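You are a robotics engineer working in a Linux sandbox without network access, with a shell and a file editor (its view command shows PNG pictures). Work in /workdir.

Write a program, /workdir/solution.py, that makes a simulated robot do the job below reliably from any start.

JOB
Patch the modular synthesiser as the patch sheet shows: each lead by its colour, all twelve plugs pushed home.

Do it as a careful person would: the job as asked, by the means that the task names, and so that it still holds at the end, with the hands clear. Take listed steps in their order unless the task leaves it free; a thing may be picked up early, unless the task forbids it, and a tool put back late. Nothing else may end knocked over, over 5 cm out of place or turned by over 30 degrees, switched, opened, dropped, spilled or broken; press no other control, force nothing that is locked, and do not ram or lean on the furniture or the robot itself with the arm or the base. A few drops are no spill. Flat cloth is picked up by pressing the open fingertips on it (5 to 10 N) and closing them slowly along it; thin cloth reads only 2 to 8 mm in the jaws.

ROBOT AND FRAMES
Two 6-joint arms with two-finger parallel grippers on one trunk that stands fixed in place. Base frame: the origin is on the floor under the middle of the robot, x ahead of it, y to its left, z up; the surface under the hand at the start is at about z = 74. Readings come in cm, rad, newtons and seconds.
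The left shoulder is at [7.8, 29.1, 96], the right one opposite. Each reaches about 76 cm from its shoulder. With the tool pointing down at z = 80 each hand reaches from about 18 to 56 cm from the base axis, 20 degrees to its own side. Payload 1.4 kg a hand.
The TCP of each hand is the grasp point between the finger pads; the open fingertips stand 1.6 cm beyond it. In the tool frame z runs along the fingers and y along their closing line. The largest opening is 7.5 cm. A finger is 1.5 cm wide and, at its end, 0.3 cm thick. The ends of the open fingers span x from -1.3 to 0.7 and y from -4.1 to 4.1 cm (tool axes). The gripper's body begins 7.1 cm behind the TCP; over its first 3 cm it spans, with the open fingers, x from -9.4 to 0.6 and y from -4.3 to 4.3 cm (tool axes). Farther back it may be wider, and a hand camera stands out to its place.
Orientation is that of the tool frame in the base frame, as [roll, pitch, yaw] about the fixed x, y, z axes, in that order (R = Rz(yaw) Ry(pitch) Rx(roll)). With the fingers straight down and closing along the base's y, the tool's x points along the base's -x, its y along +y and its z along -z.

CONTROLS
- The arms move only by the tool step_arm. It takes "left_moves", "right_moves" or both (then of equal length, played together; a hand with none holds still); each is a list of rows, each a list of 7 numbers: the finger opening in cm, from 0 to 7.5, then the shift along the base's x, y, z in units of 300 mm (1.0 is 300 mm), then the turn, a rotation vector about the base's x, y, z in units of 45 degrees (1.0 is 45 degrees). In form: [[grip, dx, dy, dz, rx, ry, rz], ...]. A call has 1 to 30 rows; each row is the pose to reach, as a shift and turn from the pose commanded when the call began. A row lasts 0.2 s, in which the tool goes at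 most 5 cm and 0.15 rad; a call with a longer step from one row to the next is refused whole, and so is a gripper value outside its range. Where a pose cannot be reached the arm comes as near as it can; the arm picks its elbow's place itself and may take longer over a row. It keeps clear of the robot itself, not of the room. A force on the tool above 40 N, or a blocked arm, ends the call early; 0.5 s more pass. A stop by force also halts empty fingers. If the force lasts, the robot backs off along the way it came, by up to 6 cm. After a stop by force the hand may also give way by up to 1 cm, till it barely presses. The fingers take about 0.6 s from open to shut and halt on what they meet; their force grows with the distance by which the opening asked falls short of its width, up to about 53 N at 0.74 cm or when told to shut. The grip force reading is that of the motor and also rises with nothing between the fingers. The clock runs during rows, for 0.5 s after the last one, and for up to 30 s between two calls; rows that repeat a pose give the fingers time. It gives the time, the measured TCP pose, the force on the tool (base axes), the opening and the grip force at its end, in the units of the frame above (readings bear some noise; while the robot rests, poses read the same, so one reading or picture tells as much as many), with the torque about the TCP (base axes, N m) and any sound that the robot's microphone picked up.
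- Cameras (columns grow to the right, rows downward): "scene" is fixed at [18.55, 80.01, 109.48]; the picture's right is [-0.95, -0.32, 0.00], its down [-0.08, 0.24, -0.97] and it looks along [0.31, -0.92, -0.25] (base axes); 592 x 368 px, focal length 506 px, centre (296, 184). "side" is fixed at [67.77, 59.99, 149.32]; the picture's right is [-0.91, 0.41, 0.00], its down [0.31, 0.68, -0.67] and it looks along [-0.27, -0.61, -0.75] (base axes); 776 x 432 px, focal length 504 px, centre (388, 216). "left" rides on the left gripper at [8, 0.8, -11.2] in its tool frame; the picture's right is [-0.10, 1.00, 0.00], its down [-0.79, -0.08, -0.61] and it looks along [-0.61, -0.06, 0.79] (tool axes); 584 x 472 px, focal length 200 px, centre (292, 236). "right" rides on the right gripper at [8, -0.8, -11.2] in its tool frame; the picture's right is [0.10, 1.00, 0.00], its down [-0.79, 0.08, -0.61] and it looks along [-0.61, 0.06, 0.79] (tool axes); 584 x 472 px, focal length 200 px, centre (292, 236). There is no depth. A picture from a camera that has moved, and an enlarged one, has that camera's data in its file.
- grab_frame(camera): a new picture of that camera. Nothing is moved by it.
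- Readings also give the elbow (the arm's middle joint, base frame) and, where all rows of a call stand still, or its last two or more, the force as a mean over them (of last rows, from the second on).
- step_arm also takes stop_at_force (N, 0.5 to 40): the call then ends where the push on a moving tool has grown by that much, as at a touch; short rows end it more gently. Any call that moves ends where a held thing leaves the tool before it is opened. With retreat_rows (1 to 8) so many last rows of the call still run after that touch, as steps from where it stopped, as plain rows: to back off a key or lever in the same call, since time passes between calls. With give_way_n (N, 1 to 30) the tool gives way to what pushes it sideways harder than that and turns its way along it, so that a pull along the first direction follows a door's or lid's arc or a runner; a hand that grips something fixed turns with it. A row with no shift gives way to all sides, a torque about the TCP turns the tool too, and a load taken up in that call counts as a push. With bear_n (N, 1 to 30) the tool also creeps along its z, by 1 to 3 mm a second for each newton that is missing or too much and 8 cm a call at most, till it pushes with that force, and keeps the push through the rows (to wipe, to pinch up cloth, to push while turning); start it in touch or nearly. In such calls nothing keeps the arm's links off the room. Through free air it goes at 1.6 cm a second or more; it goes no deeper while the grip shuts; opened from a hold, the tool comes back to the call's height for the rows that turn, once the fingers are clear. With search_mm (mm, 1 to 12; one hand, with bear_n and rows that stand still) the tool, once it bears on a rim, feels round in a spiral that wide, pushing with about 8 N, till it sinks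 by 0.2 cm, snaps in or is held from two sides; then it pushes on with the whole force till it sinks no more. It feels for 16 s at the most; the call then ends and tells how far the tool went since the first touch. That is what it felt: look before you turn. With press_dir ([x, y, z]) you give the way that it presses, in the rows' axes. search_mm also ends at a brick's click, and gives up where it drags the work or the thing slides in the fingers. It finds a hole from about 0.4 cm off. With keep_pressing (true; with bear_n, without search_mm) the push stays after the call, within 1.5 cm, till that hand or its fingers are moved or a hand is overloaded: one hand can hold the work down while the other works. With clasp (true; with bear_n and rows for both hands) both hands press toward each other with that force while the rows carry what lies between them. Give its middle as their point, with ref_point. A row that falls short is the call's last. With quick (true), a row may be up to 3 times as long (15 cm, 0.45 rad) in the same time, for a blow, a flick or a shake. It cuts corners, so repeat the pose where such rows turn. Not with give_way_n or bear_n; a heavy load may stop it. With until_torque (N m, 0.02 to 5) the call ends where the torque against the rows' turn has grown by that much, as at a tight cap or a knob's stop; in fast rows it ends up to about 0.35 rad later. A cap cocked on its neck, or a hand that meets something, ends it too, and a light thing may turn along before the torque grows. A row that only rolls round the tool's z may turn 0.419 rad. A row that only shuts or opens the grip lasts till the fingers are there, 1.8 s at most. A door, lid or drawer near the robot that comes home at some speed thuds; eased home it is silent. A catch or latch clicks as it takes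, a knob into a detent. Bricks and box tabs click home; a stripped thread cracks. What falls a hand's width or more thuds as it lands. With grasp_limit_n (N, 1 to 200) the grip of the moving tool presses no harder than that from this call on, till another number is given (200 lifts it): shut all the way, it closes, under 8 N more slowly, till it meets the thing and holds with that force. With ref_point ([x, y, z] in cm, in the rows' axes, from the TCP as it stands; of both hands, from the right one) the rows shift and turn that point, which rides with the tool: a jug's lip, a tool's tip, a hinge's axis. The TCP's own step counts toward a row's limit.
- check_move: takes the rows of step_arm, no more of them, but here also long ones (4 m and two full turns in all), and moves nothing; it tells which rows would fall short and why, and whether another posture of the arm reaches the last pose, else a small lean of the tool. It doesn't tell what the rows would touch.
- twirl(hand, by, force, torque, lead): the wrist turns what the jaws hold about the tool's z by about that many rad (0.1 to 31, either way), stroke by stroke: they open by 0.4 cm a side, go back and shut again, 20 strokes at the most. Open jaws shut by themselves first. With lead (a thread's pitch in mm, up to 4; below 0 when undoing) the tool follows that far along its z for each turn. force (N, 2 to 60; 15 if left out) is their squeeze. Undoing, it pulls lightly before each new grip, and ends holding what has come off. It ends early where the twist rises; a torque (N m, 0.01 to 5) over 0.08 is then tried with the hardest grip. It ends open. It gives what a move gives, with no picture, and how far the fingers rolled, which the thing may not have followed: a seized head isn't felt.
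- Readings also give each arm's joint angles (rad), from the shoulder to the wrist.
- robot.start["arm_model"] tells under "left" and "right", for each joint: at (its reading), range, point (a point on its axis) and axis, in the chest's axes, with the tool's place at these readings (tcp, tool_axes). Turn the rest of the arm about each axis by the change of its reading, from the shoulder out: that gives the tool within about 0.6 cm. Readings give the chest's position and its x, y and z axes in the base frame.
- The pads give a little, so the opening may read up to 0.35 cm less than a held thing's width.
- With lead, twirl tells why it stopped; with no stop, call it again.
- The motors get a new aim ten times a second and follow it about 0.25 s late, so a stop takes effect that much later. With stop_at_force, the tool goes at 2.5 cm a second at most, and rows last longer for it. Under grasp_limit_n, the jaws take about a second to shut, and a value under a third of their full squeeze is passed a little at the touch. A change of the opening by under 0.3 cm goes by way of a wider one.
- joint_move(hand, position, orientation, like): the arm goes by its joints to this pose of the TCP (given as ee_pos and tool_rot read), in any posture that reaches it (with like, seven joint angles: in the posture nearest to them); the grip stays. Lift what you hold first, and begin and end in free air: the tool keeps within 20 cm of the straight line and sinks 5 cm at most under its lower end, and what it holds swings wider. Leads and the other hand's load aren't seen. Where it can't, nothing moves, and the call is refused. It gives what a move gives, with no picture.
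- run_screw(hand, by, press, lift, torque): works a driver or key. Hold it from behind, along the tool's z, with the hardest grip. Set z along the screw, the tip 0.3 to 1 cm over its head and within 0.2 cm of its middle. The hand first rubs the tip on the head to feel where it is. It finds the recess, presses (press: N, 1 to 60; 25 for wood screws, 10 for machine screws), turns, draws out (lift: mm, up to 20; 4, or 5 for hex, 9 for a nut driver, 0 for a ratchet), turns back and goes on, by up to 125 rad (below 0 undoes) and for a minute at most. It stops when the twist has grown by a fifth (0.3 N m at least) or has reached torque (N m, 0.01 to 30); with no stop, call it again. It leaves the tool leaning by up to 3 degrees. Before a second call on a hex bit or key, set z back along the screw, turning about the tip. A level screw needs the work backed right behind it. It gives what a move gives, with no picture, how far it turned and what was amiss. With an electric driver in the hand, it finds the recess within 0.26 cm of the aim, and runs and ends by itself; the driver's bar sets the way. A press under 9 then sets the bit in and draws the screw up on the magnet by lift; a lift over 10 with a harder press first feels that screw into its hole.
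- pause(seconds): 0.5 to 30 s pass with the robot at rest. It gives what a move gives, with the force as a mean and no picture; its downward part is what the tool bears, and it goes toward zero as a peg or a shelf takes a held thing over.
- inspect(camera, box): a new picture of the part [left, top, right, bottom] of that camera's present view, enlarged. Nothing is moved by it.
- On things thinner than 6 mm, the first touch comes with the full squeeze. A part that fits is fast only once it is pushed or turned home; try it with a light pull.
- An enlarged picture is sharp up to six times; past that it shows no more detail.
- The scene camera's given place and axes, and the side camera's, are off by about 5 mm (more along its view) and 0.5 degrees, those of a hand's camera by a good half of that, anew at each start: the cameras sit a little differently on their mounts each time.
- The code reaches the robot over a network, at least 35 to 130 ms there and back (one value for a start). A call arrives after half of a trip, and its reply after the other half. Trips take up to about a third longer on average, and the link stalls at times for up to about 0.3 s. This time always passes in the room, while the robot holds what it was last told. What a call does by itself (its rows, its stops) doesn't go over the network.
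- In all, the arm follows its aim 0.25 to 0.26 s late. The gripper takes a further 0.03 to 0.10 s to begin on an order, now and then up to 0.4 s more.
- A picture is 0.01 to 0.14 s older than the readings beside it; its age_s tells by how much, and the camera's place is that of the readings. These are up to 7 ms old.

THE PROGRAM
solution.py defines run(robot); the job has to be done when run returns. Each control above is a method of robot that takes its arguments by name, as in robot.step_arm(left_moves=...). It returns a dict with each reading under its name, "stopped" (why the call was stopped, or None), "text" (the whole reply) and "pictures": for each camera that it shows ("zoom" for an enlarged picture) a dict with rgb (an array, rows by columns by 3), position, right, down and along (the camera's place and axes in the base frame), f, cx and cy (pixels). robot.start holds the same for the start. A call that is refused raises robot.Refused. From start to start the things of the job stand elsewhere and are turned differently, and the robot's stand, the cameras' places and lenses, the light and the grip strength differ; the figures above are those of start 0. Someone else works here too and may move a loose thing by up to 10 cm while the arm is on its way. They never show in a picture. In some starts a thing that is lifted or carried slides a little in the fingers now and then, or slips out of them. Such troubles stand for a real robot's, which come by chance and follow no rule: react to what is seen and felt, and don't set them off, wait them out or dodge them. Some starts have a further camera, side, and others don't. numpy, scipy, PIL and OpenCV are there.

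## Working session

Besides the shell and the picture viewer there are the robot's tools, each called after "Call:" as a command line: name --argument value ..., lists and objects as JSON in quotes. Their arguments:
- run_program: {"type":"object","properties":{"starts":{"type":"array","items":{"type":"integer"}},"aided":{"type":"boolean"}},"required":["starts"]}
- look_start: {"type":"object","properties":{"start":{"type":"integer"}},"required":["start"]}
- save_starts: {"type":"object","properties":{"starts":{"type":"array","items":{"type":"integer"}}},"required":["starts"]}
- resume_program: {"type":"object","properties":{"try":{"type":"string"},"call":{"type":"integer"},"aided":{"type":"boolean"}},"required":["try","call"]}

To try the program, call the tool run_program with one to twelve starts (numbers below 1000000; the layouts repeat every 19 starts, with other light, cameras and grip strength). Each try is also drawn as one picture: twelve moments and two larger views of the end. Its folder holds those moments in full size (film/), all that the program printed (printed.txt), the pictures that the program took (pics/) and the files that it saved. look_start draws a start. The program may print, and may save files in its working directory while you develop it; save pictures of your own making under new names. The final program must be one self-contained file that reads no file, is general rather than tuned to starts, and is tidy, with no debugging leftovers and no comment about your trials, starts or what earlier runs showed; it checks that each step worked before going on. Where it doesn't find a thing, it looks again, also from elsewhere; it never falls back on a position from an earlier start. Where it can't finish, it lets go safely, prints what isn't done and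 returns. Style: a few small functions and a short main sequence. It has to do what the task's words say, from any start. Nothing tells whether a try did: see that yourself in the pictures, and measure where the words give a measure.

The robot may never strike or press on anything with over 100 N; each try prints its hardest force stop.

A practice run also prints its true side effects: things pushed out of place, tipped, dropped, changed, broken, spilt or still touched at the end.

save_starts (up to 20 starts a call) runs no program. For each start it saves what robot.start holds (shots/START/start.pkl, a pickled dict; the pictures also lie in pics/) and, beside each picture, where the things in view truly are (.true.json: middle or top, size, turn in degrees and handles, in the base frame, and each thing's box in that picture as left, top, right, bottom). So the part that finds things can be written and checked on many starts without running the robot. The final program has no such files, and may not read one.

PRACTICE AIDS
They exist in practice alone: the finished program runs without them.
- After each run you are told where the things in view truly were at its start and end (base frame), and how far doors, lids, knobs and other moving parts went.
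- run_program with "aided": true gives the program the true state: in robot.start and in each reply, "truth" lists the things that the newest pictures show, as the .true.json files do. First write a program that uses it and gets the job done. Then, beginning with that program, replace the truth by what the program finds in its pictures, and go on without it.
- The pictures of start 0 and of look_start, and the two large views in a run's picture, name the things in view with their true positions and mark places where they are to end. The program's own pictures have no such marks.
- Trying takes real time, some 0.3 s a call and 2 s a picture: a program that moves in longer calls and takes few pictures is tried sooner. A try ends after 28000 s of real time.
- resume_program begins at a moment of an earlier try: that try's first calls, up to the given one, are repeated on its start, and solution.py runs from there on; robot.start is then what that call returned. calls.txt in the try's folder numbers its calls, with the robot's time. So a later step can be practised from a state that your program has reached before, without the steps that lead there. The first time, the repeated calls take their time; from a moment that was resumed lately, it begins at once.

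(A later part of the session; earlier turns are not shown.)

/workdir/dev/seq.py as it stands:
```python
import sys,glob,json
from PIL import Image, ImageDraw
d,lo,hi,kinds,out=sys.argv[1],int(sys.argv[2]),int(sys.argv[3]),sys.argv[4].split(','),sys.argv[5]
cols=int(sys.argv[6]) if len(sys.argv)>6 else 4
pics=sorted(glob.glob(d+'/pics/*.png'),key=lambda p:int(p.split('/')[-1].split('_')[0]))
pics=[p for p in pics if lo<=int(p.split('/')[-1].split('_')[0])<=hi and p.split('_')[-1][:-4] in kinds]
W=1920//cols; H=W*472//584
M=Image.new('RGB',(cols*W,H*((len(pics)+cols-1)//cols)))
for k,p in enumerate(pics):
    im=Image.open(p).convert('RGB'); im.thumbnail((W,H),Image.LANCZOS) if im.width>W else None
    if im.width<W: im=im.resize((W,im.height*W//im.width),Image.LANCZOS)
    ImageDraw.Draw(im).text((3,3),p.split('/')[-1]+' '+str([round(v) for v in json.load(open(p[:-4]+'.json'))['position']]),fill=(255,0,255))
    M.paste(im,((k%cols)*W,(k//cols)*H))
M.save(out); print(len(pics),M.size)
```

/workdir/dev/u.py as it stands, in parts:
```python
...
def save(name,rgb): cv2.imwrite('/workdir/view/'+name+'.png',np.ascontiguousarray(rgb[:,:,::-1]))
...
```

View /workdir/tmp/s1.png

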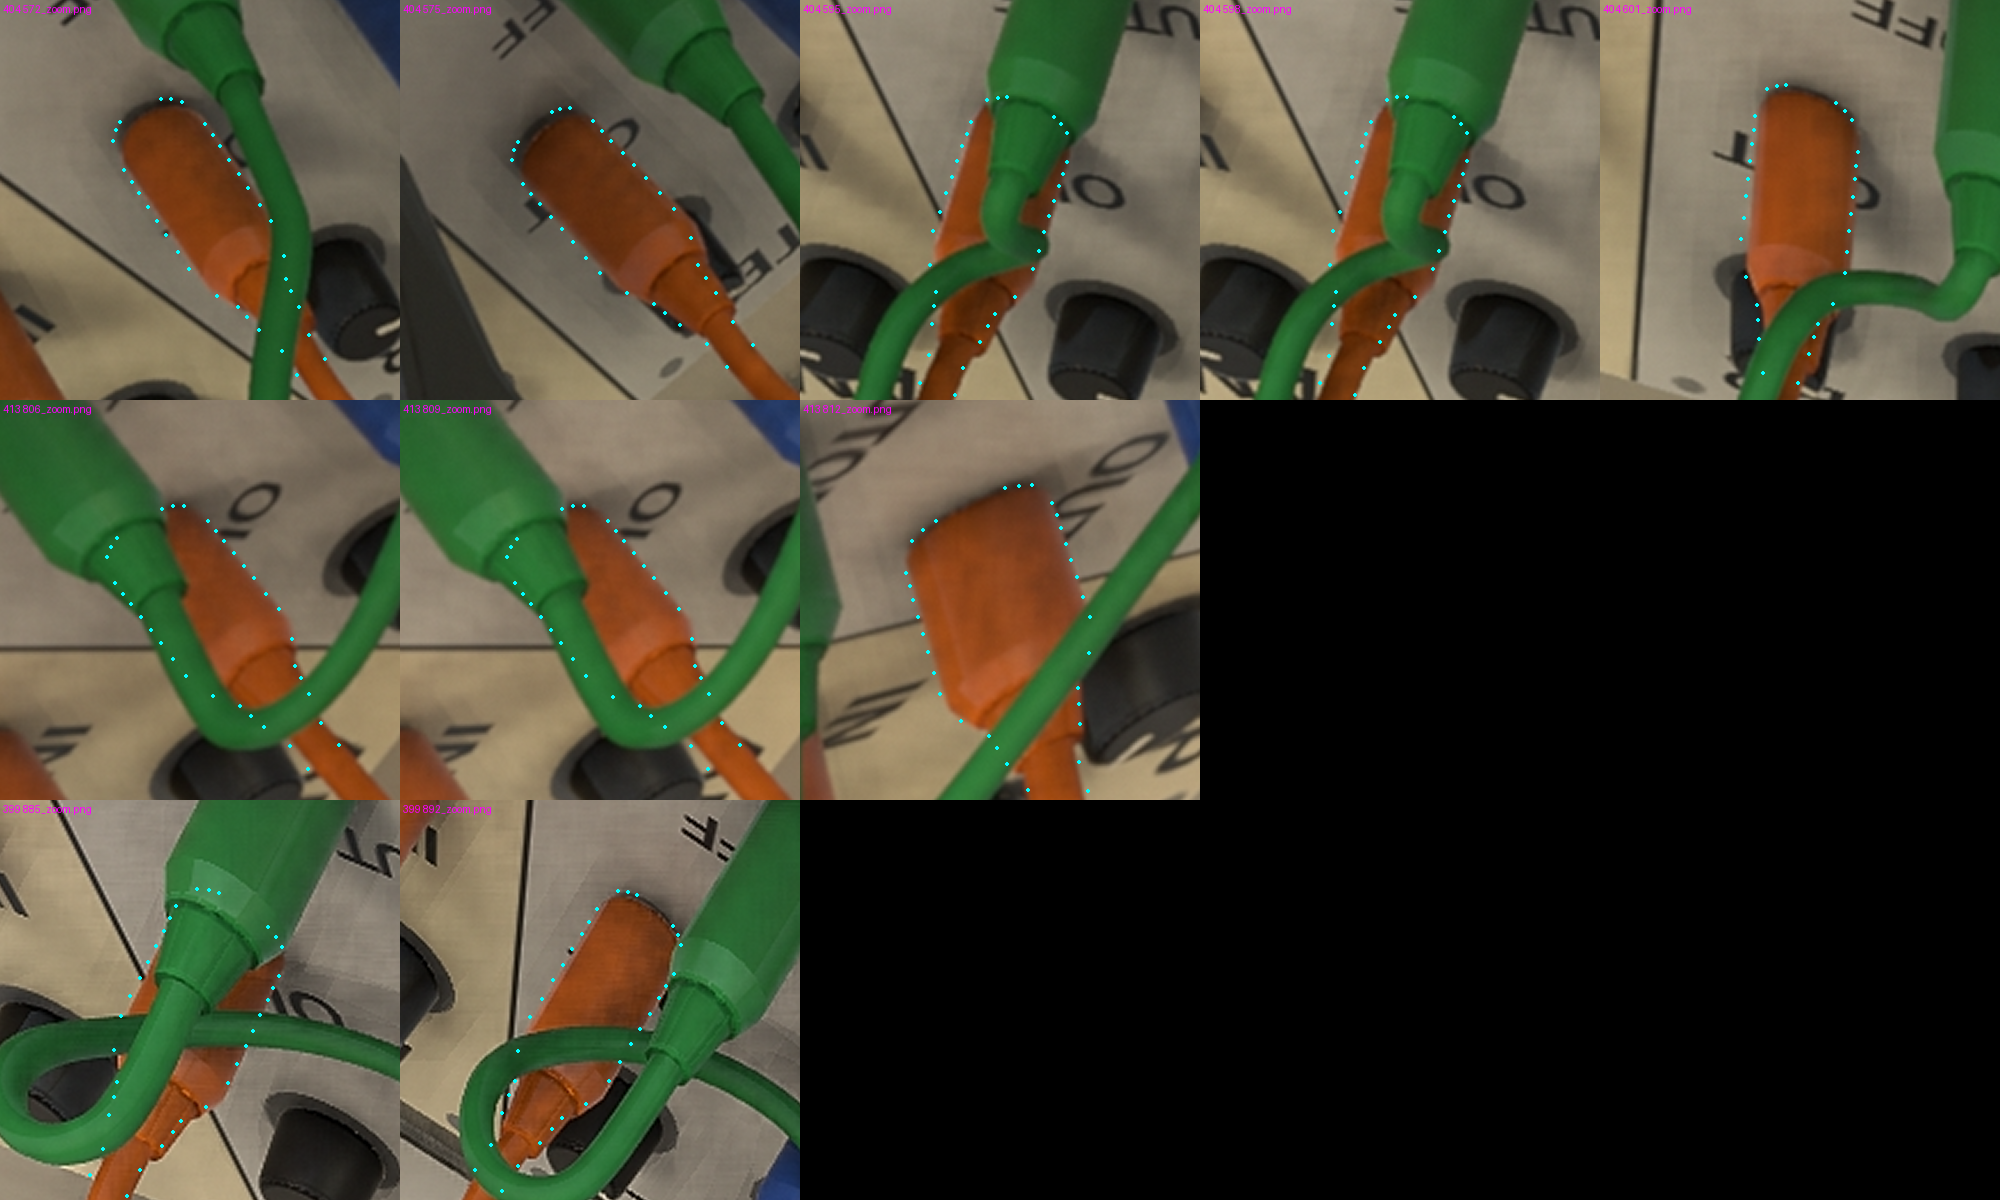

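```bash
cd /workdir; for d in runs/038_start*; do echo "$d $(grep -ciE 'thud|left the|slip|leaves' $d/calls.txt)"; done; tail -45 runs/038_start404/calls.txt | cut -c1-170; python3 dev/seq.py runs/038_start404 576 593 left,right,zoom tmp/s2.png 6; awk '{print}' runs/038_start413/calls.txt | sed -n '100,150p' | cut -c1-150
```

```text
runs/038_start399 0
runs/038_start401 0
runs/038_start402 0
runs/038_start404 0
runs/038_start405 0
runs/038_start407 0
runs/038_start408 0
runs/038_start410 0
runs/038_start411 0
runs/038_start413 0
runs/038_start415 0
runs/038_start417 0
509 781.7 s step_arm
510 782.7 s step_arm
511 784.3 s step_arm
512 785.0 s step_arm
513 788.1 s step_arm
514 788.9 s step_arm
515 788.9 s grab_frame
516 789.4 s inspect
517 789.8 s inspect
518 790.2 s inspect
519 790.5 s inspect
520 792.6 s step_arm
521 792.7 s grab_frame
522 793.0 s inspect
523 795.4 s step_arm
524 795.4 s grab_frame
525 795.7 s inspect
526 799.1 s step_arm
527 799.2 s grab_frame
528 801.1 s step_arm
529 801.9 s step_arm
530 802.9 s step_arm
531 803.8 s step_arm
532 805.0 s step_arm
533 805.8 s step_arm
534 806.8 s step_arm
535 807.5 s step_arm
536 808.7 s step_arm
537 810.6 s step_arm
538 811.5 s step_arm
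539 812.5 s step_arm
540 814.0 s step_arm
541 814.8 s step_arm
542 817.0 s step_arm
543 817.1 s grab_frame
544 817.5 s inspect
545 817.9 s inspect
546 818.2 s inspect
547 818.5 s inspect
548 821.1 s step_arm
549 821.2 s grab_frame
550 821.6 s inspect
551 821.8 s inspect
552 825.9 s step_arm
553 826.7 s step_arm
1 (1920, 258)
100 165.2 s step_arm
101 165.3 s grab_frame
102 165.9 s inspect
103 166.3 s inspect
104 171.4 s step_arm
105 175.2 s step_arm
106 176.1 s step_arm
107 176.2 s grab_frame
108 176.5 s inspect
109 178.3 s step_arm
110 179.3 s step_arm
111 180.3 s step_arm
112 181.8 s step_arm
113 184.6 s step_arm
114 187.2 s step_arm
115 187.3 s grab_frame
116 187.7 s inspect
117 189.0 s step_arm
118 189.1 s inspect
119 190.3 s step_arm
120 191.3 s step_arm
121 196.1 s step_arm
122 197.7 s step_arm
123 200.0 s step_arm
124 200.9 s step_arm
125 201.9 s step_arm
126 203.5 s step_arm
127 204.3 s step_arm
128 207.8 s step_arm
129 208.6 s step_arm
130 208.7 s grab_frame
131 209.3 s inspect
132 211.2 s step_arm
133 211.3 s grab_frame
134 211.9 s inspect
135 214.4 s step_arm
136 214.5 s grab_frame
137 215.1 s inspect
138 217.3 s step_arm
139 218.1 s step_arm
140 218.2 s grab_frame
141 218.7 s inspect
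142 221.5 s step_arm
143 221.6 s grab_frame
144 222.3 s inspect
145 225.8 s step_arm
146 226.6 s step_arm
147 226.7 s grab_frame
148 231.4 s step_arm
149 232.2 s step_arm
150 232.3 s grab_frame
```

```bash
cd /workdir; python3 - <<'EOF'
from PIL import Image
M=Image.new('RGB',(1920,1500))
for k,s in enumerate((399,401,408)):
    M.paste(Image.open(f'runs/038_start{s}/film.png').crop((0,0,1280,1000)).resize((960,750),Image.LANCZOS),((k%2)*960,(k//2)*750))
M.paste(Image.open('runs/038_start405/film.png').crop((0,0,1280,1000)).resize((960,750),Image.LANCZOS),(960,750))
M.save('tmp/s3.png')
EOF
```

```text
(no output)
```

View /workdir/tmp/s3.png

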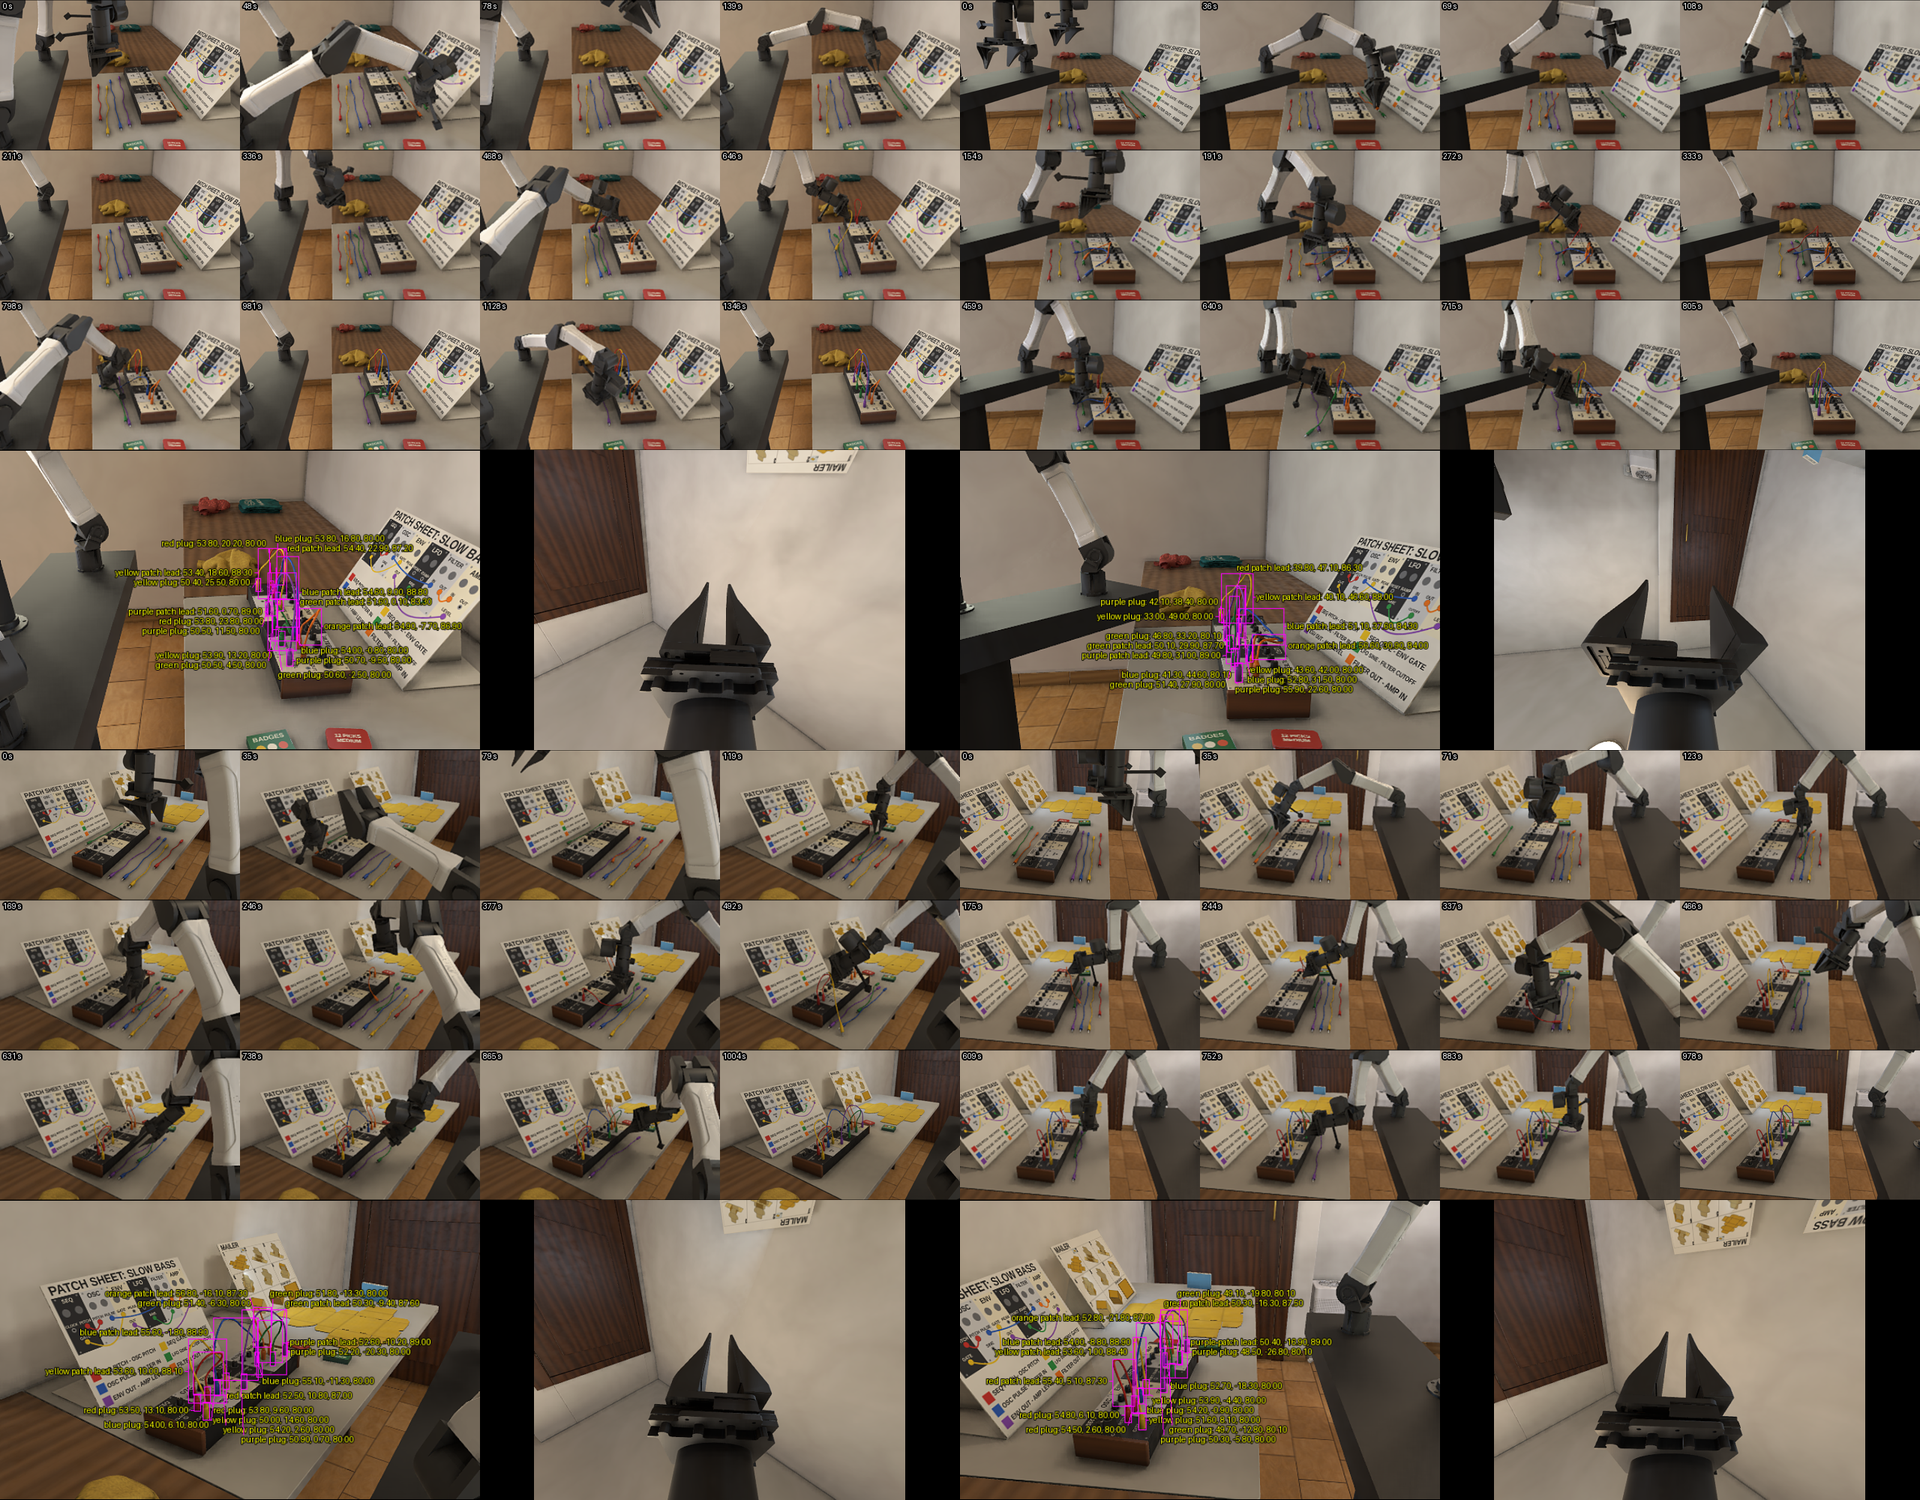

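```bash
cd /workdir; ls runs/038_start413/pics | awk -F_ '$1>=100 && $1<=200' | grep png | tr '\n' ' '; python3 dev/seq.py runs/038_start413 110 175 left,right,zoom tmp/s2.png 6
```

```text
119_right.png 120_zoom.png 121_zoom.png 123_right.png 124_zoom.png 125_zoom.png 130_right.png 131_zoom.png 139_right.png 140_zoom.png 142_zoom.png 156_right.png 157_zoom.png 159_right.png 160_zoom.png 162_right.png 163_zoom.png 166_right.png 167_zoom.png 170_right.png 171_zoom.png 174_right.png 177_scene.png 178_zoom.png 181_right.png 182_zoom.png 184_right.png 185_zoom.png 187_right.png 188_zoom.png 193_right.png 196_right.png 199_right.png 22 (1920, 1032)
```

View /workdir/tmp/s2.png

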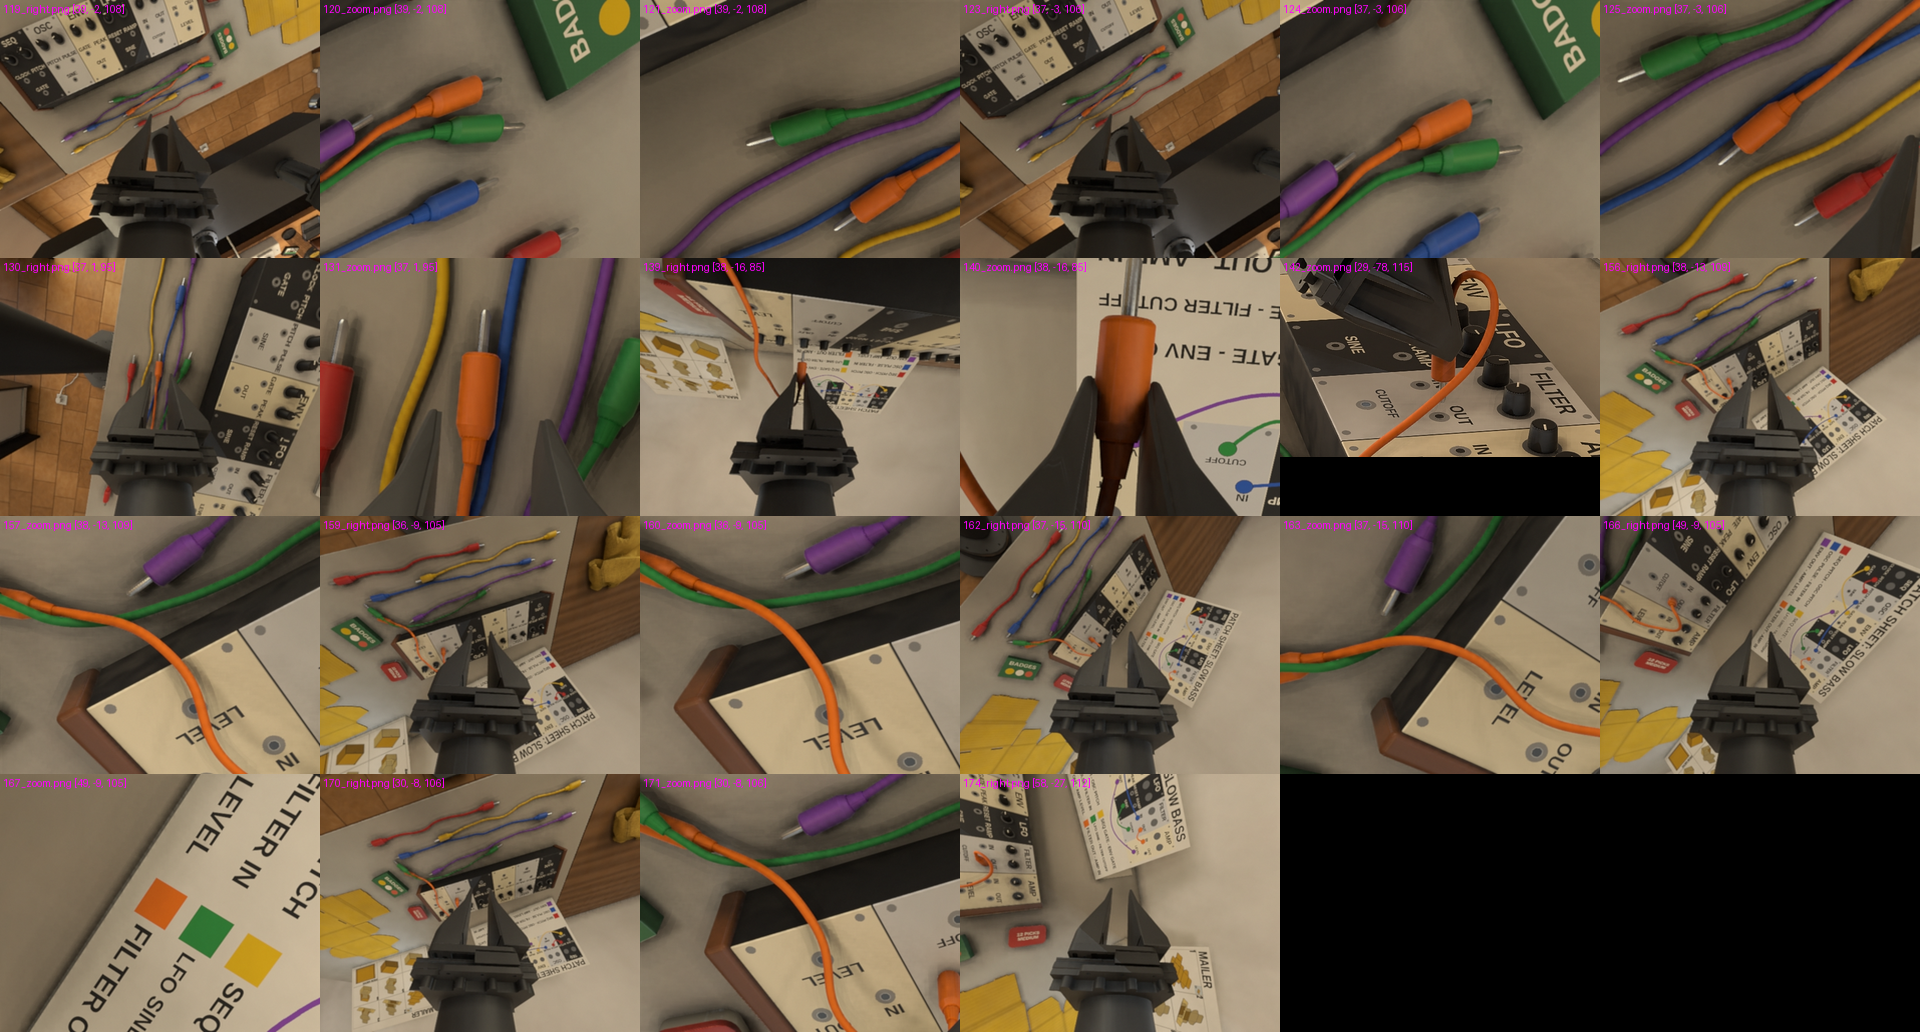

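```bash
cd /workdir; cmp solution.py runs/038_start417/solution.py && echo "final file is the one that ran"; grep -nE "DEV|open\(|pickle|truth|imwrite|\.save\(|note\(|start [0-9]" solution.py; grep -n "print(" solution.py
```

```text
final file is the one that ran
1686:        print(f"Trouble: {trouble}")
1741:        print("Nothing is patched: the synthesiser isn't in view.")
1750:    print("Not sure to be home: " + ", ".join(faulty) if faulty else "All twelve plugs are home.")
```

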